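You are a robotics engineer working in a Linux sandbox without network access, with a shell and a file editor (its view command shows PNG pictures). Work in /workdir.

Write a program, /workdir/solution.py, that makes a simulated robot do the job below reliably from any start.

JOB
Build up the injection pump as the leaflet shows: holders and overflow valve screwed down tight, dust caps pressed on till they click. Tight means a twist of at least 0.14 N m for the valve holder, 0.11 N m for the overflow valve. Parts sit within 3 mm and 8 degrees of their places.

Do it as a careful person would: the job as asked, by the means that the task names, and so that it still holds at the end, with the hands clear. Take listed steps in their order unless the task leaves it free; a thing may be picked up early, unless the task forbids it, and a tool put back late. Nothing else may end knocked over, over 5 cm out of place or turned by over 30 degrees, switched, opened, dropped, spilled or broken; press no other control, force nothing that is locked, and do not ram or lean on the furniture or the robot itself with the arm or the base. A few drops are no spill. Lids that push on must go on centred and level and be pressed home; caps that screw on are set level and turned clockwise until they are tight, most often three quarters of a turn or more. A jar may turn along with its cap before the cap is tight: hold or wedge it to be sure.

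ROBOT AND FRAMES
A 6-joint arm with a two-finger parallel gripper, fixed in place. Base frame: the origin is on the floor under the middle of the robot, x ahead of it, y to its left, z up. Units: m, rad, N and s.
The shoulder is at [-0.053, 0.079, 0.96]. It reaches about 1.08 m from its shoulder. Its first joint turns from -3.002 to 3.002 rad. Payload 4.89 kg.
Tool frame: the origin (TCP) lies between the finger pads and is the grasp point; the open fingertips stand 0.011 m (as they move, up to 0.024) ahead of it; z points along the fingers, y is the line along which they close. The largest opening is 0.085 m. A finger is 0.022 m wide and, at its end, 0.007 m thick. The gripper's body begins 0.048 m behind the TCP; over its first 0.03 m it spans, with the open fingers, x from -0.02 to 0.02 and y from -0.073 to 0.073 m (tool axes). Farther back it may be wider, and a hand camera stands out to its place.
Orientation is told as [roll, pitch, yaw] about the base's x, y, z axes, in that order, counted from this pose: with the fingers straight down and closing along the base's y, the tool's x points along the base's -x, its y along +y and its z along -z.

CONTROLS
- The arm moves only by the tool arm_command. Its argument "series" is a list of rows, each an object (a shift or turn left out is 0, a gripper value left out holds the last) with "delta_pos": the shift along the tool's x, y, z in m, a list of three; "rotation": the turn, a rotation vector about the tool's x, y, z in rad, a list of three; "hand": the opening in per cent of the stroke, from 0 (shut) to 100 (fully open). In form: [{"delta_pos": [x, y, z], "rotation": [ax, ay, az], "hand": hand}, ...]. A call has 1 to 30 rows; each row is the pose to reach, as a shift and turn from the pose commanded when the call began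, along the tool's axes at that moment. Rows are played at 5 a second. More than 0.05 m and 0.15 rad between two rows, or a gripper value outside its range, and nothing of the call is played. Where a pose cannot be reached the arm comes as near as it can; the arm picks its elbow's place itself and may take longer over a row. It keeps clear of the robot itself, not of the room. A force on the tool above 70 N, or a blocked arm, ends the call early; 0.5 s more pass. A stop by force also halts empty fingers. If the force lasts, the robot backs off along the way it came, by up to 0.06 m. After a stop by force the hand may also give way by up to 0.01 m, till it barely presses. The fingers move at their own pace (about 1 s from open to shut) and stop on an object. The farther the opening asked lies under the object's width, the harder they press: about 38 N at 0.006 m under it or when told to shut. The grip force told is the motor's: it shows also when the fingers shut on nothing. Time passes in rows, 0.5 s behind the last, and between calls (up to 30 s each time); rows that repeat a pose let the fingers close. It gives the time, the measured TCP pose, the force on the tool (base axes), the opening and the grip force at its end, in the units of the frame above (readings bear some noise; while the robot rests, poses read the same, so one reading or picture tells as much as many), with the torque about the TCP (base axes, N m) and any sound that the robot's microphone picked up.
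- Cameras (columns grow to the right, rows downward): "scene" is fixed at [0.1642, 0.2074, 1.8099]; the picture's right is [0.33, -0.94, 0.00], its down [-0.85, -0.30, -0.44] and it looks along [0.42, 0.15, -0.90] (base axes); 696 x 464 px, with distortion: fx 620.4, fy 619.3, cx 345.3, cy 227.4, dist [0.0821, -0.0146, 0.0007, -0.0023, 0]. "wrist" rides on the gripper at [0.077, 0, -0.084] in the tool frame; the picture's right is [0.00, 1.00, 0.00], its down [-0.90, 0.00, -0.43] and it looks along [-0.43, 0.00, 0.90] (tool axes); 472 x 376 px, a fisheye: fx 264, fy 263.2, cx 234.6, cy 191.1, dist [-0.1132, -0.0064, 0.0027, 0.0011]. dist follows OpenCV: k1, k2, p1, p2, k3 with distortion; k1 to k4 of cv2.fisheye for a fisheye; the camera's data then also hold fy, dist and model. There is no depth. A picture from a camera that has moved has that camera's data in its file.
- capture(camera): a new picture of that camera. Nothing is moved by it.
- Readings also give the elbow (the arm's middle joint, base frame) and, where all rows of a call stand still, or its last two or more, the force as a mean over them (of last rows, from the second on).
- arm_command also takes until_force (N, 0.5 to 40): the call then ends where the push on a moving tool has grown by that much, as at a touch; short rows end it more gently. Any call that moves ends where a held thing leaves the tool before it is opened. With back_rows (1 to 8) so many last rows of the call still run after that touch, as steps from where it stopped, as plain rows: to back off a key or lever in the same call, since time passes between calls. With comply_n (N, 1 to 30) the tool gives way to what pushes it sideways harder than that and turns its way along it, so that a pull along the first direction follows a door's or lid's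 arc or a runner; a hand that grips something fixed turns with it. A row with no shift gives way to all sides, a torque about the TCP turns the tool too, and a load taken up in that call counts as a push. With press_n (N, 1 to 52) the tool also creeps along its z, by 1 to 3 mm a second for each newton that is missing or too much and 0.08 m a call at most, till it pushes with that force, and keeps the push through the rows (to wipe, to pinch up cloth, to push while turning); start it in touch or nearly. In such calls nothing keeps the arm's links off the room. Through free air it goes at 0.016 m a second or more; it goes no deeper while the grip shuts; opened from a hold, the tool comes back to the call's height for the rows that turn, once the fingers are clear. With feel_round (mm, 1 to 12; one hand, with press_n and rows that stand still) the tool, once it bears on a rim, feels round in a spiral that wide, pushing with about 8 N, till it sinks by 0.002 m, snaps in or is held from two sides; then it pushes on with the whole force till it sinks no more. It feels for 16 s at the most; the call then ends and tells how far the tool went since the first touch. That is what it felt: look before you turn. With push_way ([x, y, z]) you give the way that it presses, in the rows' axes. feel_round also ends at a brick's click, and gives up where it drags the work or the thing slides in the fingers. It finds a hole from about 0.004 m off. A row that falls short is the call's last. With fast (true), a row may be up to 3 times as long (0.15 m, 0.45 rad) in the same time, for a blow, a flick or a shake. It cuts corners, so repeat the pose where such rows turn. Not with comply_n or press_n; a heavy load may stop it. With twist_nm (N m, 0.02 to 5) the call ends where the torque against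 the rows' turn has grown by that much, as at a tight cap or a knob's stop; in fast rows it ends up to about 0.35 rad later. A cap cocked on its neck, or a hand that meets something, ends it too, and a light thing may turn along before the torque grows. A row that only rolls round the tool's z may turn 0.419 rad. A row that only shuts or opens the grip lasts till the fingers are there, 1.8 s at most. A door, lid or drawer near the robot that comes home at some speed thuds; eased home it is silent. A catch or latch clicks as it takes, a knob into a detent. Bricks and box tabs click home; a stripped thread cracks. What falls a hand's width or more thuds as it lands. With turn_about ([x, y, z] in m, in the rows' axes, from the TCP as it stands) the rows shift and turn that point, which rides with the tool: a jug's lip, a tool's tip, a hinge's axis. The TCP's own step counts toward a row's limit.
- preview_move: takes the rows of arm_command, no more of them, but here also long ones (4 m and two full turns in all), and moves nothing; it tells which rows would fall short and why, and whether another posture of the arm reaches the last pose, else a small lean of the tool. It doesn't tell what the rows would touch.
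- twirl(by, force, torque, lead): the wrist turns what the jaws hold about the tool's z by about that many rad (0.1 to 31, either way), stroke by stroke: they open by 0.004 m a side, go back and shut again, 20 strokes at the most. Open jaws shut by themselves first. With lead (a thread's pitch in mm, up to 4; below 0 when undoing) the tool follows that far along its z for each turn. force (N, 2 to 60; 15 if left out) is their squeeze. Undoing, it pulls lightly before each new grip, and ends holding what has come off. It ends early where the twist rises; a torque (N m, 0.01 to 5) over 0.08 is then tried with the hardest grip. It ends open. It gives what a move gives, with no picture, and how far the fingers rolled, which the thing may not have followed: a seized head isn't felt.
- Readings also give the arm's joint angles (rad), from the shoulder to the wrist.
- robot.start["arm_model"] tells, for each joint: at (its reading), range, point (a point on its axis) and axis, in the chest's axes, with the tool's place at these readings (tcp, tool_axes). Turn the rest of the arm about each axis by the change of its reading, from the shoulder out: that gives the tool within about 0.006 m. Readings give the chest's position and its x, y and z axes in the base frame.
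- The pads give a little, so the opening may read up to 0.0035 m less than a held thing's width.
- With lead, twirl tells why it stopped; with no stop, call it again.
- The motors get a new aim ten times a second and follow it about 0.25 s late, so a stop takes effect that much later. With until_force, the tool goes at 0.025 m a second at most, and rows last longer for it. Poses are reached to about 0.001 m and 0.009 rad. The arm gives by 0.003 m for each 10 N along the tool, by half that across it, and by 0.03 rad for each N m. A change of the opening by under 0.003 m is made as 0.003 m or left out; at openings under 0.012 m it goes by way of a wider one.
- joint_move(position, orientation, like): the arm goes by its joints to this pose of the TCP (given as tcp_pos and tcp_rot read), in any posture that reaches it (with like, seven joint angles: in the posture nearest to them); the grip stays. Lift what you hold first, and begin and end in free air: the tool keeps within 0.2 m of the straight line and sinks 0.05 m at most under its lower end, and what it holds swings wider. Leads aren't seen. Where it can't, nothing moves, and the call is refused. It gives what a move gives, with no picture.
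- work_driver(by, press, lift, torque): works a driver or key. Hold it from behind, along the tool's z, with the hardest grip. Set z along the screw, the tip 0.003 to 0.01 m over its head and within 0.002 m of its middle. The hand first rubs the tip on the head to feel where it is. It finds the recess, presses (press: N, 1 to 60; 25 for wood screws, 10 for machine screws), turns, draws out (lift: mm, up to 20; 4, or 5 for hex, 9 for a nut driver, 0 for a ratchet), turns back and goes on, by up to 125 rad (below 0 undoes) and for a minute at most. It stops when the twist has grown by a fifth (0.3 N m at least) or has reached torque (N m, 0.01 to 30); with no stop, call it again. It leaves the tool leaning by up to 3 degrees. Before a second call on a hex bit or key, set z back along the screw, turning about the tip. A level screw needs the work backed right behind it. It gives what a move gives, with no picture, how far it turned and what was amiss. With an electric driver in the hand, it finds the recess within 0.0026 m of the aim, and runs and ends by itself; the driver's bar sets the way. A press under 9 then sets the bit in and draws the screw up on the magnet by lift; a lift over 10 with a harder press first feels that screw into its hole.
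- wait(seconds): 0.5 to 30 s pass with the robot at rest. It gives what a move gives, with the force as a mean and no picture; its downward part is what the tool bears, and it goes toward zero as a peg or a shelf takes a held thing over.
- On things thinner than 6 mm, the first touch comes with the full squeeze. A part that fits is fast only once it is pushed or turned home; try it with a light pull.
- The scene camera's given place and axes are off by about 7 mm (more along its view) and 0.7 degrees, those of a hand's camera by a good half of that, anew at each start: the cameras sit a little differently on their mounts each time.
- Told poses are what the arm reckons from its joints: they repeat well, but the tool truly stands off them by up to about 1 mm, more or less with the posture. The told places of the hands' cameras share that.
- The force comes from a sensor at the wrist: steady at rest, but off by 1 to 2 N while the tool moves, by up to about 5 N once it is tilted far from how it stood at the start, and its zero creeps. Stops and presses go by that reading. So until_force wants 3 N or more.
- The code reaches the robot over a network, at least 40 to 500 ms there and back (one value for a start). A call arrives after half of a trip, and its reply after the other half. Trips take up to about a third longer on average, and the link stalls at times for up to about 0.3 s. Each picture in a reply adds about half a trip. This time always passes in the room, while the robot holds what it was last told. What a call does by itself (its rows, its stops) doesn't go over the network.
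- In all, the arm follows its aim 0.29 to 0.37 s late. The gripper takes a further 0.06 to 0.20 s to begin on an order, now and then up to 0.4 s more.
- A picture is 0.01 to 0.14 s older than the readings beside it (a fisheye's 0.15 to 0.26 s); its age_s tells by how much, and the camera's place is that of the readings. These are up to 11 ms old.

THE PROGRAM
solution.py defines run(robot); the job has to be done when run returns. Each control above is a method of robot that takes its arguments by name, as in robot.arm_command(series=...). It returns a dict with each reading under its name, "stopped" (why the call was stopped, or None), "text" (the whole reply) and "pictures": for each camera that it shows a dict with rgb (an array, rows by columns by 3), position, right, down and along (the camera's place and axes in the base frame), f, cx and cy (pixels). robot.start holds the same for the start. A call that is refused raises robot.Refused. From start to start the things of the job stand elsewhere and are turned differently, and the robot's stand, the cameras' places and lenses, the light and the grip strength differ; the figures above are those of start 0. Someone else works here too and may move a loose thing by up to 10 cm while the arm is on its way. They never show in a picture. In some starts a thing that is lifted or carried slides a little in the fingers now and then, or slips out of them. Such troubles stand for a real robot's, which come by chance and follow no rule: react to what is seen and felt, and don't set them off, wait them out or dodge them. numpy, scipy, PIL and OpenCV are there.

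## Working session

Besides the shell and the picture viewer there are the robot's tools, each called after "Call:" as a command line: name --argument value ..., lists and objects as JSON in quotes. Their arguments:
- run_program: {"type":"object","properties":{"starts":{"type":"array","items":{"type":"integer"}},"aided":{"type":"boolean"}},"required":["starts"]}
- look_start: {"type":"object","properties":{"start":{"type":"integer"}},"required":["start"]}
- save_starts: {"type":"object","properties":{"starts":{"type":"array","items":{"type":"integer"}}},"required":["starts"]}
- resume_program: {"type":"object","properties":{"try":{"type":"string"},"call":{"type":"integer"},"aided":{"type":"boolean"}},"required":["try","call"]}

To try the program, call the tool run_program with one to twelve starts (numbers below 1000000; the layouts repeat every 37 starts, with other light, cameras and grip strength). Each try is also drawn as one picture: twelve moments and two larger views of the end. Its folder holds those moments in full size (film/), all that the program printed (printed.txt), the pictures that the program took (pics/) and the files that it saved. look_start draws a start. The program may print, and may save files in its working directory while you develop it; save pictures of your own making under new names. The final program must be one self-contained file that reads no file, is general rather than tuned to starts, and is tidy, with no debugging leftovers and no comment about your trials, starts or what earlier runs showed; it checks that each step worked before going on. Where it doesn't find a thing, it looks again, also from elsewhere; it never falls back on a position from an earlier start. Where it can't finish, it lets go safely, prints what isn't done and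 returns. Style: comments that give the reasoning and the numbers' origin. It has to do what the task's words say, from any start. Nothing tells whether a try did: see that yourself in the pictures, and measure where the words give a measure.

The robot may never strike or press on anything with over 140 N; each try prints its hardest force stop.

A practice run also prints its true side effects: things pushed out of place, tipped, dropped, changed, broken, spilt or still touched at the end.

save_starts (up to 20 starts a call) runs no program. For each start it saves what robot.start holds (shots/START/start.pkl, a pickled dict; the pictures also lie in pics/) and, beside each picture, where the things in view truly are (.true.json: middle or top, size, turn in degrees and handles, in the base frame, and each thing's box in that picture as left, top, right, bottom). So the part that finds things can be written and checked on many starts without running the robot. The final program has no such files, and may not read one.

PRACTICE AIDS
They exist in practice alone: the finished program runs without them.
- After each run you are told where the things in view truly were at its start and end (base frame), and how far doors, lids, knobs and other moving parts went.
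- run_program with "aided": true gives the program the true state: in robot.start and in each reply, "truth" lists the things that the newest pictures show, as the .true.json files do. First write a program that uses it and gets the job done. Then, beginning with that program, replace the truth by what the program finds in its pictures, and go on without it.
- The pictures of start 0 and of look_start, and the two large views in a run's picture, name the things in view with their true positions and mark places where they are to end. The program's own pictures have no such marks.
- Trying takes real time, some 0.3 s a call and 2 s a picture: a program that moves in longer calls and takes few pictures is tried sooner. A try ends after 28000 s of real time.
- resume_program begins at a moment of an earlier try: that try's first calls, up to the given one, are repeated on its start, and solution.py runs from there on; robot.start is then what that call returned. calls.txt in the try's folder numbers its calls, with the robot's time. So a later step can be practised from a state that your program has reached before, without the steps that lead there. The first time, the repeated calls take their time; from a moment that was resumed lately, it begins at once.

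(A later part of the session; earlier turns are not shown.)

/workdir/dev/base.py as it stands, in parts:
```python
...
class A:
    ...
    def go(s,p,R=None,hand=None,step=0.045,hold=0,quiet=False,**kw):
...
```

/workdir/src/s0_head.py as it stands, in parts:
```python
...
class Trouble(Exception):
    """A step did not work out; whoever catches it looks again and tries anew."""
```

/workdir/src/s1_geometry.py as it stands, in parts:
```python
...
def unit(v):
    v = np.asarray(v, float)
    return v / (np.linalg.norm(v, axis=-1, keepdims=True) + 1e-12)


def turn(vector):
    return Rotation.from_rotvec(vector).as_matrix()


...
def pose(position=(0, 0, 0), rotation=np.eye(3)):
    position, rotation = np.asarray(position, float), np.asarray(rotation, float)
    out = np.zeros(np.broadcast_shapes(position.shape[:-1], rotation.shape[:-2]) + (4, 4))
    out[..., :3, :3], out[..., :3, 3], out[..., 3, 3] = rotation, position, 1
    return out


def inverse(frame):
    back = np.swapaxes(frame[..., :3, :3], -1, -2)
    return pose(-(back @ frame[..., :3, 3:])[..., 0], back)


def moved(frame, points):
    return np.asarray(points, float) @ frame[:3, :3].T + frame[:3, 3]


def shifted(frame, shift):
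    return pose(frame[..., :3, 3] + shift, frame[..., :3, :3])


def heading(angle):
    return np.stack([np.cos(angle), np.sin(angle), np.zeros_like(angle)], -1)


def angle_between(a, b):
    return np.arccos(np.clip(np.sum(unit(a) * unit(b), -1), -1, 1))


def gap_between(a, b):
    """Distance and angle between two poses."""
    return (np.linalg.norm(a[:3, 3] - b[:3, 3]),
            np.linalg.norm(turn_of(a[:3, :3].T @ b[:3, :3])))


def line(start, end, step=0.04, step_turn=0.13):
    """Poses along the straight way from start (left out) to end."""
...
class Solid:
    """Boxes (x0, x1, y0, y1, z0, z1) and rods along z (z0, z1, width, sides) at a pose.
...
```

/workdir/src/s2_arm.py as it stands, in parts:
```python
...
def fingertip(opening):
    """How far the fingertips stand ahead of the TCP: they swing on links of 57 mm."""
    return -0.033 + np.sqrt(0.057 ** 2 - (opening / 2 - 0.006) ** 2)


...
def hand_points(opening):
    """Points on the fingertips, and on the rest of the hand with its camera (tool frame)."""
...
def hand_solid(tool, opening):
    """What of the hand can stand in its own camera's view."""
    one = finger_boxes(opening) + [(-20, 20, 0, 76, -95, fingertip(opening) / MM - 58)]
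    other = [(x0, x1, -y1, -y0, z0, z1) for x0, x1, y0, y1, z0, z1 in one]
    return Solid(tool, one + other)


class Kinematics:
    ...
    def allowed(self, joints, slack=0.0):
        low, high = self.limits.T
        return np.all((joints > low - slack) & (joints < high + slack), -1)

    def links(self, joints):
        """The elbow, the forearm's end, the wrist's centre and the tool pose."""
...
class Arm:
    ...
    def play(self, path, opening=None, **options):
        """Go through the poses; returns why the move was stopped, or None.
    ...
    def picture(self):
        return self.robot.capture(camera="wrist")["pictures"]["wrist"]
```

```bash
cd /workdir; cat > src/s3_things.py <<'EOF'
# ---------------------------------------------------------------------------------------------
# The things of the job, measured in calibrated close-ups.
# ---------------------------------------------------------------------------------------------

# The pump's frame lies on the bench under the middle of the four big ports: x points to the
# drive shaft, y to the back.
PUMP_TOP = 118 * MM
PORT_X = np.array([-72, -24, 24, 72, 122]) * MM
PORT_RADIUS = np.array([11.1, 11.1, 11.1, 11.1, 8.1]) * MM
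PUMP_BOXES = [(-100, 145, -26, 26, 78, 118),         # head with the ports
              (-88, 92, -34, -26, 75, 101),          # side cover
              (-100, 141, -37, 37, 8, 78),           # cam housing
              (-110, 137, -61, 61, 0, 8),            # red foot plate
              (-162, -98, -44, 44, 12, 112),         # governor
              (-160, -128, -64, -44, 22, 82),        # its lever
              (141, 153, -42, 42, 24, 72),           # round flange, as a cross of two boxes
              (141, 153, -30, 30, 6, 90),
              (153, 197, -11, 11, 37, 59),           # drive shaft
              *[(x - 7, x + 7, y - 7, y + 7, 8, 13) for x in (-102, 127) for y in (-49, 49)]]


class Bench:
    """What is known to stand on the bench, and how far the robot keeps from it."""

    def __init__(self, kinematics):
        self.kinematics = kinematics
        self.height = 0.74               # a usual bench; measured once the pump is found
        self.pump = None
        self.leaflet = None
        self.boards = []
        self.parts = []
        self.hands = {}

    def port(self, index):
        return moved(self.pump.frame, [PORT_X[index], 0, PUMP_TOP])

    def fixtures(self):
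        return [s for s in (self.pump, self.leaflet, *self.boards) if s is not None]

    def room(self, points, skip=(), most=0.05):
        """The least distance of the points from anything but the skipped things."""
        least = min(most, points[:, 2].min() - self.height)
        low, high = points.min(0) - most, points.max(0) + most
        for thing in self.fixtures() + self.parts:
            if any(thing is other for other in skip):
                continue
            near = points
            if thing.rods:
                middle = thing.frame[:3, 3]
                if np.any(middle < low - 0.05) or np.any(middle > high + 0.05):
                    continue
                near = points[np.abs(points - middle).max(1) < most + 0.05]
            if len(near):
                least = min(least, thing.distance(near).min())
        return least

    def hand_room(self, tool, opening, skip=(), load=None):
        """Room round the fingertips (with what they carry), and round the rest of the robot."""
        joints = self.kinematics.joints(tool)
        if not self.kinematics.allowed(joints, slack=0.05):
            return -1.0, -1.0
        size = round(opening / MM)
        if size not in self.hands:
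            self.hands[size] = hand_points(size * MM)
        tips, body = (moved(tool, points) for points in self.hands[size])
        if load is not None:
            tips = np.vstack([tips, moved(tool, load)])
        balls = self.kinematics.balls(joints)
        own = np.linalg.norm(body[::5, None] - balls[:8], axis=-1).min() - 0.06
        return (self.room(tips, skip),
                min(self.room(body), self.room(balls, most=0.11) - 0.06, own))
EOF
cat > src/s4_view.py <<'EOF'
# ---------------------------------------------------------------------------------------------
# Pictures.
# ---------------------------------------------------------------------------------------------

class View:
    """One picture of the hand camera, with the camera's calibrated pose."""

    def __init__(self, picture, opening, correction):
        self.rgb, self.opening = picture["rgb"], opening
        self.focal = np.array([picture["f"], picture["fy"]])
        self.centre = np.array([picture["cx"], picture["cy"]])
        self.lens = np.array(picture["dist"], float)
        axes = np.array([picture["right"], picture["down"], picture["along"]]).T
        self.told = pose(picture["position"], Rotation.from_matrix(axes).as_matrix())
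        self.tool = self.told @ inverse(CAMERA_MOUNT)
        self.light = ((self.rgb / 255.0) ** 2.2).astype(np.float32)      # undo the gamma
        self.correct(correction)

    def correct(self, correction):
        self.frame = self.told @ pose(correction[:3], turn(correction[3:]))
        self.eye = self.frame[:3, 3]

    def project(self, points):
        local = (points - self.eye) @ self.frame[:3, :3]
        aside = np.hypot(local[..., 0], local[..., 1]) + 1e-12
        angle = np.arctan2(aside, local[..., 2])
        limited = np.minimum(angle, 1.3)                 # the lens's formula folds back beyond
        bent = angle * np.polyval([*self.lens[::-1], 1], limited ** 2)
        return local[..., :2] * (bent / aside)[..., None] * self.focal + self.centre

    def rays(self, pixels):
        flat = (np.asarray(pixels, float) - self.centre) / self.focal
        bent = np.linalg.norm(flat, axis=-1) + 1e-12
        angle = bent
        for _ in range(6):
            angle = bent / np.polyval([*self.lens[::-1], 1], np.minimum(angle, 1.3) ** 2)
        local = np.concatenate([flat * (np.sin(angle) / bent)[..., None],
                                np.cos(angle)[..., None]], -1)
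        return local @ self.frame[:3, :3].T

    def on_level(self, pixels, height):
        rays = self.rays(pixels)
        return self.eye + rays * (height - self.eye[2]) / np.minimum(rays[..., 2:], -1e-3)

    def shows(self, pixels):
        """Inside the picture and inside the lens's circle of about 245 px."""
        size = np.array(self.rgb.shape[1::-1])
        return (np.all((pixels > 3) & (pixels < size - 4), -1)
                & (np.linalg.norm(pixels - self.centre, axis=-1) < 232))

    def hidden(self, points, solids, skin=0.0):
        """Which of the points lie behind the hand or one of the solids."""
        toward = self.eye - points
        share = np.linspace(0, 1, 50)[1:-1, None] ** 2           # short steps near the points
        steps = points[:, None] + toward[:, None] * share
        out = np.zeros(len(points), bool)
        for solid in solids:
            out |= solid.distance(steps).min(1) < skin
        steps = self.eye - unit(toward)[:, None] * np.arange(0.06, 0.15, 0.003)[:, None]
        nearer = np.linalg.norm(steps - self.eye, axis=-1) < np.linalg.norm(toward, axis=-1)[:, None]
        inside = hand_solid(self.tool, self.opening).distance(steps) < max(skin, 1.5 * MM)
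        return out | np.any(inside & nearer, 1)


def sample(image, pixels, order=1):
    return map_coordinates(image, [pixels[..., 1], pixels[..., 0]], order=order, mode="nearest")


def peak_of(curves):
    """Where each row has its greatest value, between the samples, and that value."""
    rows = np.arange(len(curves))
    at = np.clip(curves.argmax(1), 1, curves.shape[1] - 2)
    before, top, after = curves[rows, at - 1], curves[rows, at], curves[rows, at + 1]
    return at + np.clip((before - after) / (2 * (before - 2 * top + after) - 1e-12), -1, 1), top
EOF
cat > src/s5_pump.py <<'EOF'
# ---------------------------------------------------------------------------------------------
# Finding the pump, and calibrating the hand camera on its five ports.
# ---------------------------------------------------------------------------------------------

def spot_pump(view, bench_height):
    """A rough pose of the pump from a row of five dark spots in a plain grey face, or None."""
    cell, level = 2 * MM, bench_height + PUMP_TOP
    ticks = np.arange(-0.45, 0.45, cell)
    grid = np.stack([*np.meshgrid(view.eye[0] + ticks, view.eye[1] + ticks),
                     np.full((len(ticks),) * 2, level)], -1)
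    pixels = view.project(grid).astype(np.float32)
    seen = np.log(cv2.remap(view.light, pixels, None, cv2.INTER_LINEAR) + 0.01)
    grey = seen.mean(2)
    radius = np.hypot(*np.meshgrid(*[np.arange(-11, 12)] * 2)) * cell / MM

    def mean_over(image, mask):
        return cv2.filter2D(image, -1, (mask / mask.sum()).astype(np.float32))

    ring = (radius > 14) & (radius < 21)
    around = mean_over(grey, ring)
    uneven = np.sqrt(np.maximum(mean_over(grey ** 2, ring) - around ** 2, 0))
    coloured = np.abs(mean_over(seen[..., 0] - seen[..., 2], ring))
    dark = (around - mean_over(grey, radius < 7.5) - uneven - 0.5 * coloured) * view.shows(pixels)
    spread = maximum_filter(dark, 5)
    spots = np.argwhere((dark == maximum_filter(dark, 9)) & (dark > 0.05))
    spots = spots[np.argsort(-dark[tuple(spots.T)])[:60]]
    span, shares = PORT_X[-1] - PORT_X[0], (PORT_X - PORT_X[0]) / np.ptp(PORT_X)
    best, found = 0.15, None
    for first, last in itertools.permutations(spots, 2):
        scale = span / (np.linalg.norm(last - first) * cell)
        if 0.8 < scale < 1.25:
            row = np.rint(first + shares[:, None] * (last - first)).astype(int)
            between = (row[1:] + row[:-1]) // 2
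            score = spread[tuple(row.T)].min() - max(0, dark[tuple(between.T)].max())
            if score > best:
                # The row's apparent length tells how far from the camera it really is.
                best = score
                found = view.eye + (grid[tuple(row[[0, -1]].T)] - view.eye) * scale
    if found is None:
        return None
    along = unit(found[1] - found[0])
    return pose(found[0] - PORT_X[0] * along - PUMP_TOP * UP, turn(np.arctan2(*along[1::-1]) * UP))


def port_rims(pump, wider=0.0):
    ring = heading(np.arange(32) * np.pi / 16)
    return moved(pump, np.vstack([[x, 0, PUMP_TOP] + ring * (radius + wider)
                                  for x, radius in zip(PORT_X, PORT_RADIUS)]))


def match_rims(view, pump, roam):
    """Where the ports' rims really are in a picture: which rim points were found, their pixels,
    the outward directions there, and how well the five rims agree with the picture."""
    rims = port_rims(pump)
    pixels = view.project(rims)
    loops = pixels.reshape(5, -1, 2)
    along = unit(np.roll(loops, -1, 1) - np.roll(loops, 1, 1)).reshape(-1, 2)
    outward = along[:, ::-1] * [1, -1]
    outward *= np.sign(np.sum(outward * (view.project(port_rims(pump, MM)) - pixels), 1))[:, None]
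    usable = view.shows(pixels) & ~view.hidden(rims, [], skin=5 * MM)
    pixels, outward = pixels[usable], outward[usable]
    grey = view.light.mean(2)
    soft = np.log(cv2.GaussianBlur(grey, (0, 0), 1.2) + 0.02)
    shifts = np.array(list(itertools.product(range(-roam, roam + 1), repeat=2)))[:, None]
    rise = (sample(soft, pixels + shifts + 1.5 * outward)
            - sample(soft, pixels + shifts - 1.5 * outward))
    agreement = np.clip(rise, -0.4, 0.4).mean(1) / 0.4
    pixels = pixels + shifts[agreement.argmax()]
    steps = np.arange(-4, 4.01, 0.25)
    profile = sample(grey, pixels[:, None] + outward[:, None] * steps[:, None], order=3)
    at, rise = peak_of(profile[:, 8:] - profile[:, :-8])
    pixels = pixels + outward * (steps[4] + at * 0.25)[:, None]
    sharp = rise > 0.15 * profile.max(1)
    return np.flatnonzero(usable)[sharp], pixels[sharp], outward[sharp], agreement.max()


def calibrate(views, pump, correction):
    """Fit the camera's error on its mount and the pump's pose to the rims in all the views.

    Returns both and the median miss in pixels.
    """
    def pump_at(x):
        return pose(pump[:3, 3] + x[6:9], turn(x[9] * UP) @ pump[:3, :3])

    def misses(x):
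        rims, out = port_rims(pump_at(x)), []
        for view, (which, pixels, outward, _) in zip(views, matches):
            view.correct(x[:6])
            # x[10]: the bright face bleeds into the dark ports by a part of a pixel.
            out.append(np.sum((view.project(rims[which]) - pixels) * outward, 1) - x[10] / MM)
        # The mount is told to be off by some 4 mm and 0.4 degrees.
        return np.concatenate([*out, x[:3] / (4 * MM), x[3:6] / (0.4 * DEG)])

    x = np.r_[correction, np.zeros(5)]
    for roam in (16, 4, 0, 0):
        for view in views:
            view.correct(x[:6])
        matches = [match_rims(view, pump_at(x), roam) for view in views]
        x = least_squares(misses, x, loss="soft_l1", f_scale=0.3, x_scale=MM).x
    return x[:6], pump_at(x), np.median(np.abs(misses(x)))
EOF
cat > src/s7_moves.py <<'EOF'
# ---------------------------------------------------------------------------------------------
# Getting about and looking.
# ---------------------------------------------------------------------------------------------

NARROW = 0.03            # the fingers' opening while the empty hand travels and looks


def tool_turns(leans, sides, spins):
    """Tool orientations: each lean from the vertical, to each side, at each spin; and the leans."""
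    swings = [lean * heading(side) for lean in leans
              for side in np.arange(sides if lean else 1) * 2 * np.pi / sides]
    spun = turn(np.arange(spins)[:, None] * 2 * np.pi / spins * UP) @ TOOL_DOWN
    return ((turn(swings)[:, None] @ spun).reshape(-1, 3, 3),
            np.repeat(np.linalg.norm(swings, axis=1), spins))


class Mover:
    """Moves the hand about the bench without touching anything, and takes pictures."""

    def __init__(self, robot):
        self.robot = robot
        self.arm = Arm(robot)
        self.kinematics = self.arm.kinematics
        self.bench = Bench(self.kinematics)
        self.correction = np.zeros(6)
        self.load = None                 # points of the carried part in the tool frame

    def shoot(self):
        return View(self.arm.picture(), self.arm.opening, self.correction)

    def room_at(self, tool, opening=None):
        opening = self.arm.opening if opening is None else opening
        return min(self.bench.hand_room(tool, opening, load=self.load))

    def raised(self, tool, height):
        """The pose lifted to a height, and drawn towards the robot if the reach needs that."""
        lifted = shifted(tool, max(0, height - tool[2, 3]) * UP)
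        inward = unit((self.kinematics.base - tool[:3, 3]) * [1, 1, 0])
        for _ in range(30):
            if self.kinematics.allowed(self.kinematics.joints(lifted)):
                break
            lifted = shifted(lifted, 0.01 * inward)
        return lifted

    def swing(self, start, end, step, step_turn):
        """Poses on the way on which all joints turn evenly; it cannot leave the arm's reach."""
        first, last = self.kinematics.joints(np.array([start, end]))
        count = 1
        while True:
            path = self.kinematics.links(np.linspace(first, last, count + 1))[3]
            worst = np.max([gap_between(a, b) for a, b in zip(path, path[1:])], 0)
            excess = max(worst[0] / step, worst[1] / step_turn)
            if excess <= 1:
                return path[1:]
            count = int(np.ceil(count * excess))

    def route(self, goal, opening):
        """The lowest free way up, across and down to the goal, as its two corners; or None."""
        start = self.arm.tool
        ends = [(tool[:3, 3], 0.6 * self.room_at(tool, opening)) for tool in (start, goal)]

        def free(tool):
            # 15 mm of room, less only close to an end that has less itself.
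            needed = min(15 * MM, *[room + 0.12 * np.linalg.norm(tool[:3, 3] - place)
                                    for place, room in ends])
            return self.room_at(tool, opening) > max(needed - MM, -0.5)

        for height in self.bench.height + np.array([0, 0.1, 0.14, 0.18, 0.22, 0.27, 0.33, 0.4]):
            first, second = self.raised(start, height), self.raised(goal, height)
            if np.isnan(self.kinematics.joints(np.array([first, second]))).any():
                continue
            path = [*self.swing(first, second, 0.02, 0.1), *line(start, first, 0.015),
                    *line(second, goal, 0.015)]
            if all(free(tool) for tool in path[::4]) and all(free(tool) for tool in path):
                return first, second
        return None

    def travel(self, goal, opening=None, corners=None):
        """Go to a pose in free air, setting the fingers on the way."""
        widest = max(self.arm.opening, opening or 0)
        corners = corners or self.route(goal, widest)
        if corners is None:
            raise Trouble("no free way to the next pose")
        first, second = corners
        # The arm follows late and cuts corners, so a corner's pose is given twice.
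        path = [*line(self.arm.tool, first), first] if first[2, 3] > self.arm.tool[2, 3] else []
        path += [*self.swing(first, second, 0.045, 0.14), second]
        stopped = self.arm.play(path, opening=opening)
        distance, angle = gap_between(self.arm.tool, goal)
        if not stopped and (distance > 3 * MM or angle > 0.02):
            stopped = self.arm.play([*line(self.arm.tool, goal, 0.03), goal])
        distance, angle = gap_between(self.arm.tool, goal)
        if stopped or distance > 8 * MM or angle > 0.05:
            raise Trouble(f"the arm did not get to its goal ({stopped})")

    def look(self, target, distance, awkward, leans=(0, 15, 30, 45), ups=(-3, 10, 22, 30)):
        """Take a picture of a point from about that distance.

        awkward(directions) rates the directions from the point to the camera; ups are the
        angles above the picture's middle at which the point may appear (the fingers are below).
        """
        turns, lean = tool_turns(np.array(leans) * DEG, 8, 16)
        options = []
        for up, aside, farther in itertools.product(ups, (0, -18, 18), (1, 1.2, 1.5, 1.9)):
            ray = CAMERA_MOUNT[:3, :3] @ unit([np.tan(aside * DEG), -np.tan(up * DEG), 1])
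            back = -turns @ ray
            tools = pose(target + back * distance * farther - turns @ CAMERA_MOUNT[:3, 3], turns)
            joints = self.kinematics.joints(tools)
            wrist_way = np.abs(joints[:, 5] - self.kinematics.joints(self.arm.tool)[5])
            cost = (awkward(back) + lean / (30 * DEG) + 0.3 * np.nan_to_num(wrist_way)
                    + 0.2 * np.abs(joints[:, 5]) + abs(aside) / 60 + 4 * (farther - 1))
            good = self.kinematics.allowed(joints) & (back[:, 2] > 0.2)
            options += zip(cost[good], tools[good])
        options.sort(key=lambda option: option[0])
        blocked = 0
        for _, tool in options[:2500]:
            sight = np.linspace(target, moved(tool, CAMERA_MOUNT[:3, 3]), 24)[3:]
            if any(solid.distance(sight).min() < 6 * MM for solid in self.bench.fixtures()):
                continue
            opening = max(self.arm.opening, NARROW)
            if self.room_at(tool, opening) < 18 * MM:
                continue
            corners = self.route(tool, opening)
            if corners:
                self.travel(tool, None if self.load is not None else NARROW, corners)
                return self.shoot()
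            blocked += 1
            if blocked > 8:
                break
        raise Trouble("no place to look from")

    def look_from(self, target, direction, distance, **options):
        return self.look(target, distance,
                         lambda back: (angle_between(back, direction) / (12 * DEG)) ** 2, **options)

    def feel(self, way, reach, force=4.0, step=1.0 * MM):
        """Creep along a direction till something resists; tells whether anything did.

        A stop takes 0.25 s, so at 5 mm a second the push grows by only some 4 N more.
        """
        return bool(self.arm.go(shifted(self.arm.tool, unit(way) * reach), step, until_force=force))

    def find_pump(self):
        """Look round from high above the bench's edge till the pump shows, then go closer."""
        base, here = self.kinematics.base, self.arm.tool[:3, 3]
        bearing = np.arctan2(*(here - base)[1::-1])
        swings = sorted(np.arange(-1.5, 1.6, 0.5), key=lambda side: abs(side - bearing / 2))
        for radius, side in itertools.product((0.56, 0.44, 0.66), swings):
            place = base + radius * heading(side) + 0.17 * UP
            self.travel(pose(place, turn(side * UP) @ TOOL_DOWN), NARROW)
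            pump = spot_pump(self.shoot(), self.bench.height)
            if pump is None:
                continue
            # A second picture from straight above must show the same row.
            middle = moved(pump, [0.025, 0, PUMP_TOP])
            outward = turn(np.arctan2(*(middle - base)[1::-1]) * UP) @ TOOL_DOWN
            self.travel(self.raised(pose(middle - 0.04 * outward[:, 0] * -1, outward),
                                    middle[2] + 0.17))
            view = self.shoot()
            pump = spot_pump(view, pump[2, 3])
            if pump is None or np.linalg.norm(moved(pump, [0.025, 0, PUMP_TOP]) - middle) > 0.04:
                continue
            # The small port marks the drive end.
            other_way = pump @ pose([PORT_X[0] + PORT_X[-1], 0, 0], turn(np.pi * UP))
            scores = [match_rims(view, frame, 4)[3] for frame in (pump, other_way)]
            if max(scores) > 0.5:
                return (pump, other_way)[int(np.argmax(scores))], view
        raise Trouble("the pump was not found")

    def set_pump(self, frame):
        self.bench.pump = Solid(frame, PUMP_BOXES)
        self.bench.height = frame[2, 3]

    def measure_pump(self):
        """Find the pump and calibrate the camera on it."""
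        pump, view = self.find_pump()
        self.set_pump(pump)
        # Till the leaflet has been measured, keep out of all the room behind the pump.
        self.bench.leaflet = Solid(pump @ pose([0, 0.075, 0], turn(-20 * DEG * EX)),
                                   [(-350, 350, 0, 200, 0, 310)])
        views, middle = [view], moved(pump, [0.025, 0, PUMP_TOP])
        # Turning the hand about the vertical shows the mount's error across the tool; leaning
        # it shows the error along the tool.
        for spin, lean, distance in ((0, -25, 0.17), (0, 0, 0.16), (70, 0, 0.17), (140, 0, 0.17),
                                     (70, 22, 0.17), (-70, 22, 0.17), (-140, 0, 0.17),
                                     (-70, 0, 0.17)):
            axes = pump[:3, :3] @ turn((90 + spin) * DEG * UP) @ turn(lean * DEG * EY) @ TOOL_DOWN
            tool = pose(middle - axes @ moved(CAMERA_MOUNT, distance * UP), axes)
            if self.room_at(tool) > 15 * MM and self.route(tool, NARROW):
                self.travel(tool)
                views.append(self.shoot())
        self.correction, pump, miss = calibrate(views, pump, self.correction)
        if len(views) < 5 or miss > 0.6:
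            raise Trouble("the camera could not be calibrated on the pump")
        self.set_pump(pump)
        return views, miss
EOF
cat > build.py <<'EOF'
import glob,sys
def source(extra=()):
    return '\n\n'.join(open(f).read().rstrip('\n')+'\n' for f in sorted(glob.glob('/workdir/src/s*.py'))+list(extra))
if __name__=='__main__':
    open('/workdir/solution.py','w').write(source(sys.argv[1:]))
EOF
cat > dev/rec.py <<'EOF'
# development only: records every picture and call
import pickle, time, traceback
np.set_printoptions(precision=4,suppress=True,linewidth=200)
class Rec:
    def __init__(s,robot):
        s.robot=robot; s.start=robot.start; s.Refused=robot.Refused; s.truth=robot.start.get('truth'); s.log=open('log.txt','w'); s.n=0; s.shots=[]; s.tag=''; s.last=robot.start; s.t0=time.time()
    def __getattr__(s,name):
        def call(**kw):
            t=time.time(); o=getattr(s.robot,name)(**kw); s.n+=1
            if o.get('truth') is not None: s.truth=o['truth']
            if name=='capture':
                s.shots.append(dict(tag=s.tag,pic=o['pictures'][kw['camera']],truth=o.get('truth'),opening=s.last['opening'],n=s.n)); txt='shot %d'%(len(s.shots)-1)
            elif name=='preview_move': txt=o['text']
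            else:
                s.last=o
                skip=('text','truth','pictures','joint angles','elbow',"joints allow a turn about the tool's z of",'chest position','chest axes')
                txt=' '.join(f'{k}={v}' for k,v in o.items() if k not in skip and v is not None)
            a={k:(v if k!='series' else (len(v),v[0].get('hand'))) for k,v in kw.items()}
            s.log.write(f'{s.n} [{time.time()-s.t0:.0f} {time.time()-t:.1f}] {name} {a} -> {txt}\n'); s.log.flush()
            return o
        return call
    def note(s,*a):
        s.log.write('# '+' '.join(str(x) for x in a)+'\n'); s.log.flush()
    def save(s,**extra): pickle.dump(dict(shots=s.shots,start={k:v for k,v in s.start.items() if k!='pictures'},**extra),open('shots.pkl','wb'))
EOF
cat > dev/exp1.py <<'EOF'
def run(robot):
    robot=Rec(robot); m=Mover(robot); extra={}
    try:
        robot.tag='pump'
        views,miss=m.measure_pump(); P=m.bench.pump.frame
        print('pump',P[:3,3],np.arctan2(P[1,0],P[0,0]),'corr',m.correction*1000,'miss',miss,len(views))
        extra=dict(pump=P,corr=m.correction)
        for op in (0,0.04):
            T=P@pose([0.0985 if op==0 else 0.072,0,PUMP_TOP+fingertip(op)+0.006],turn(90*DEG*UP)@TOOL_DOWN)
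            m.travel(shifted(T,0.03*UP),op); m.arm.go(T); m.feel(-UP,0.012)
            print('touch',op,(m.arm.tool[2,3]-P[2,3]-PUMP_TOP)*1000,m.arm.tool[2,3],m.arm.force)
            m.arm.go(shifted(T,0.03*UP))
        robot.tag='survey'
        back=P[:3,:3]@unit([0,-0.2,1])
        for x,y in [(-.42,.0),(-.42,-.15),(-.25,-.02),(-.22,-.16),(-.07,-.12),(.08,-.12),(.24,-.16),(.27,-.02),(.44,-.16),(.46,0)]:
            m.look_from(moved(P,[x,y,0]),back,0.29,ups=(0,10,20))
        truth=robot.start['truth']
        kinds={'delivery valve':.03,'delivery spring':.021,'valve holder':.046,'dust cap':.017,'overflow valve':.038}
        seen={}
        for s in [dict(truth=truth)]+robot.shots:
            for t in s['truth']:
                if t['name'] in kinds: seen[(t['name'],)+tuple(np.round(t['centre'],2))]=t
        for t in seen.values():
            m.bench.parts.append(Solid(pose(t['centre']),rods=[(-15,16,46 if t['tilt']>20 else 18,0)]))
        extra['truth']=list(seen.values())
        for t in sorted(seen.values(),key=lambda t:-(inverse(P)@np.r_[t['centre'],1])[0]):
            c=np.array(t['centre']); robot.tag=('part',t)
            try:
                v=m.look_from(c,UP,0.145)
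                d=unit(v.eye-c)
                m.look(c,0.145,lambda b:((angle_between(b,UP)-35*DEG)/(10*DEG))**2+np.maximum(0,(28*DEG-angle_between(b,d))/(5*DEG))**2)
            except Trouble as e: print('trouble',t,e)
    except Exception: traceback.print_exc()
    robot.save(**extra); print('real',time.time()-robot.t0,'cpu',time.process_time())
EOF
python3 build.py dev/rec.py dev/exp1.py
```

```text
(no output)
```

Call:
run_program --starts '[1,5]' --aided true

```text
start 1: the program ran to its end; ended at 150 s after 113 calls; force stops 0; side effects: none; picture: runs/006_start1/film.png
truly, at the start (base frame, m): delivery valve middle [0.513, 0.804, 0.755], turned -114.0 degrees; delivery spring middle [0.57, 0.407, 0.75], turned 125.0 degrees; delivery valve middle [0.531, 0.294, 0.755], turned 89.0 degrees; delivery spring middle [0.466, 0.582, 0.76], turned -81.0 degrees; delivery valve middle [0.61, 0.259, 0.755], turned -119.0 degrees; delivery spring middle [0.665, 0.72, 0.75], turned -119.0 degrees; delivery valve middle [0.512, 0.354, 0.755], turned 51.0 degrees; delivery spring middle [0.669, 0.633, 0.75], turned 41.0 degrees; valve holder middle [0.521, 0.24, 0.752], turned 107.0 degrees; dust cap middle [0.475, 0.183, 0.748], turned 97.0 degrees; valve holder middle [0.576, 0.319, 0.752], turned 25.0 degrees; dust cap middle [0.64, 0.176, 0.748], turned 99.0 degrees; valve holder middle [0.669, 0.032, 0.752], turned 32.0 degrees; dust cap middle [0.554, -0.074, 0.748], turned 12.0 degrees; valve holder middle [0.571, 0.021, 0.762], turned 22.0 degrees; dust cap middle [0.765, -0.121, 0.749], turned -35.0 degrees
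truly, at the end (base frame, m): delivery valve middle [0.513, 0.804, 0.755], turned -114.0 degrees; delivery spring middle [0.57, 0.407, 0.75], turned 125.0 degrees; delivery valve middle [0.531, 0.294, 0.755], turned 89.0 degrees; delivery spring middle [0.466, 0.582, 0.76], turned -81.0 degrees; delivery valve middle [0.61, 0.259, 0.755], turned -119.0 degrees; delivery valve middle [0.512, 0.354, 0.755], turned 51.0 degrees; valve holder middle [0.521, 0.24, 0.752], turned 107.0 degrees; dust cap middle [0.475, 0.183, 0.748], turned 97.0 degrees; valve holder middle [0.576, 0.319, 0.752], turned 25.0 degrees; dust cap middle [0.64, 0.176, 0.748], turned 99.0 degrees; valve holder middle [0.669, 0.032, 0.752], turned 32.0 degrees; dust cap middle [0.554, -0.074, 0.748], turned 12.0 degrees; valve holder middle [0.571, 0.021, 0.762], turned 22.0 degrees; dust cap middle [0.765, -0.121, 0.749], turned -35.0 degrees; overflow valve middle [0.455, 0.03, 0.749], turned -16.0 degrees; parts board middle [0.528, 0.58, 0.749], turned -86.0 degrees
pump [0.6903 0.3493 0.74  ] -1.495526792955931 corr [  3.1145  -2.1243   5.7459  -8.7083   0.9769 -11.9872] miss 0.18981533289002556 9
touch 0 23.958926528356837 0.882 [ 0.5 -0.2 -0.5]
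touch 0.04 22.45892652835678 0.8805 [ 0.3 -0.9  0.9]
real 187.0196270942688 cpu 6.530138473

start 5: the program ran to its end; ended at 289 s after 157 calls; force stops 0; side effects: none; picture: runs/006_start5/film.png
truly, at the start (base frame, m): delivery valve middle [0.568, 0.537, 0.755], turned 107.0 degrees; delivery spring middle [0.597, 0.692, 0.76], turned -4.0 degrees; delivery valve middle [0.603, 0.579, 0.755], turned 60.0 degrees; delivery spring middle [0.652, 0.809, 0.76], turned 58.0 degrees; delivery valve middle [0.625, 0.517, 0.755], turned -41.0 degrees; delivery spring middle [0.646, 0.87, 0.75], turned -169.0 degrees; delivery valve middle [0.672, 0.493, 0.755], turned -70.0 degrees; delivery spring middle [0.547, 0.465, 0.75], turned -5.0 degrees; valve holder middle [0.613, 0.14, 0.752], turned -177.0 degrees; dust cap middle [0.603, 0.471, 0.749], turned 58.0 degrees; valve holder middle [0.626, 0.205, 0.754], turned 92.0 degrees; dust cap middle [0.667, 0.388, 0.749], turned 100.0 degrees; valve holder middle [0.71, 0.021, 0.752], turned -97.0 degrees; dust cap middle [0.649, 0.583, 0.749], turned 172.0 degrees; valve holder middle [0.716, 0.262, 0.762], turned 126.0 degrees; dust cap middle [0.583, 0.394, 0.749], turned -58.0 degrees
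truly, at the end (base frame, m): delivery valve middle [0.568, 0.537, 0.755], turned 107.0 degrees; delivery spring middle [0.597, 0.692, 0.76], turned -4.0 degrees; delivery valve middle [0.603, 0.579, 0.755], turned 60.0 degrees; delivery spring middle [0.652, 0.809, 0.76], turned 58.0 degrees; delivery spring middle [0.646, 0.87, 0.75], turned -169.0 degrees; delivery spring middle [0.547, 0.465, 0.75], turned -5.0 degrees; dust cap middle [0.603, 0.471, 0.749], turned 58.0 degrees; dust cap middle [0.667, 0.388, 0.749], turned 100.0 degrees; valve holder middle [0.71, 0.021, 0.752], turned -97.0 degrees; dust cap middle [0.583, 0.394, 0.749], turned -58.0 degrees; parts board middle [0.597, 0.721, 0.749], turned -87.0 degrees
pump [0.7681 0.529  0.7405] -1.3628626732306084 corr [-2.5379 -0.8057 -0.7208 -9.8742 -3.0703 -0.9573] miss 0.18364125119255786 8
touch 0 24.03492165223907 0.8825 [ 0.3 -0.1  1.1]
touch 0.04 22.7349216522391 0.8812 [0.2 0.4 0.6]
real 303.6063344478607 cpu 8.407794455
```

```bash
cd /workdir; ls runs
```

```text
003_start0
004_start0
005_start0
006_start1
006_start5
```

```bash
cd /workdir; ls src dev; cat runs/006_start5/printed.txt | head; cut -c1-170 runs/006_start5/log.txt | sed -n '30,44p'; grep -c . runs/006_start5/log.txt; du -sh runs/*; df -h /workdir | tail -1
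```

```text
dev:
__pycache__
base.py
cal5.npy
exp1.py
rec.py
t1.py
t2.py
t3.py
t4.py

src:
s0_head.py
s1_geometry.py
s2_arm.py
s3_things.py
s4_view.py
s5_pump.py
s7_moves.py
pump [0.7681 0.529  0.7405] -1.3628626732306084 corr [-2.5379 -0.8057 -0.7208 -9.8742 -3.0703 -0.9573] miss 0.18364125119255786 8
touch 0 24.03492165223907 0.8825 [ 0.3 -0.1  1.1]
touch 0.04 22.7349216522391 0.8812 [0.2 0.4 0.6]
real 303.6063344478607 cpu 8.407794455
30 [78 1.4] capture {'camera': 'wrist'} -> shot 12
31 [82 4.8] arm_command {'series': (27, 35.29411764705882)} -> clock=80.6 tcp_pos=[0.2167, 0.4107, 1.1292] tcp_rot=[-0.003, 0.0, 1.208] contact_force=[0.4, -0.7, -0.1] to
32 [85 2.2] arm_command {'series': (5, 35.29411764705882)} -> clock=82.6 tcp_pos=[0.0916, 0.4389, 1.1301] tcp_rot=[0.005, 0.002, 1.498] contact_force=[0.3, 0.3, 0.1] torq
33 [86 1.2] capture {'camera': 'wrist'} -> shot 13
34 [91 4.9] arm_command {'series': (23, 35.29411764705882)} -> clock=88.7 tcp_pos=[0.719, -0.0015, 1.131] tcp_rot=[0.007, 0.0, -0.004] contact_force=[0.3, 0.0, -0.4] torq
35 [92 1.5] capture {'camera': 'wrist'} -> shot 14
36 [94 2.1] arm_command {'series': (9, 35.29411764705882)} -> clock=92.0 tcp_pos=[0.6393, -0.3164, 1.1317] tcp_rot=[-0.004, -0.005, -0.503] contact_force=[0.5, -0.3, 0.1]
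37 [96 1.2] capture {'camera': 'wrist'} -> shot 15
38 [99 3.3] arm_command {'series': (16, 35.29411764705882)} -> clock=96.7 tcp_pos=[0.6367, 0.3168, 1.1303] tcp_rot=[0.001, 0.004, 0.503] contact_force=[0.4, -0.7, -0.3] t
39 [101 1.6] capture {'camera': 'wrist'} -> shot 16
40 [102 1.6] arm_command {'series': (4, None)} -> clock=99.0 tcp_pos=[0.6906, 0.4, 1.0573] tcp_rot=[0.003, -0.002, 0.566] contact_force=[0.0, -0.1, 0.6] torque=[0.02, -0.
41 [103 1.1] capture {'camera': 'wrist'} -> shot 17
42 [108 4.7] arm_command {'series': (28, 35.29411764705882)} -> clock=106.1 tcp_pos=[0.4163, -0.5546, 1.1308] tcp_rot=[0.0, -0.005, -0.997] contact_force=[0.4, -0.4, -0.3
43 [110 1.5] capture {'camera': 'wrist'} -> shot 18
44 [116 5.9] arm_command {'series': (30, 35.29411764705882)} -> clock=114.6 tcp_pos=[0.4208, 0.5542, 1.1333] tcp_rot=[0.002, -0.002, 0.996] contact_force=[0.4, 0.6, -0.5]
157
5.3M	runs/003_start0
8.2M	runs/004_start0
48M	runs/005_start0
46M	runs/006_start1
58M	runs/006_start5
/dev/vda        252G  1.7G   80G   2% /
```

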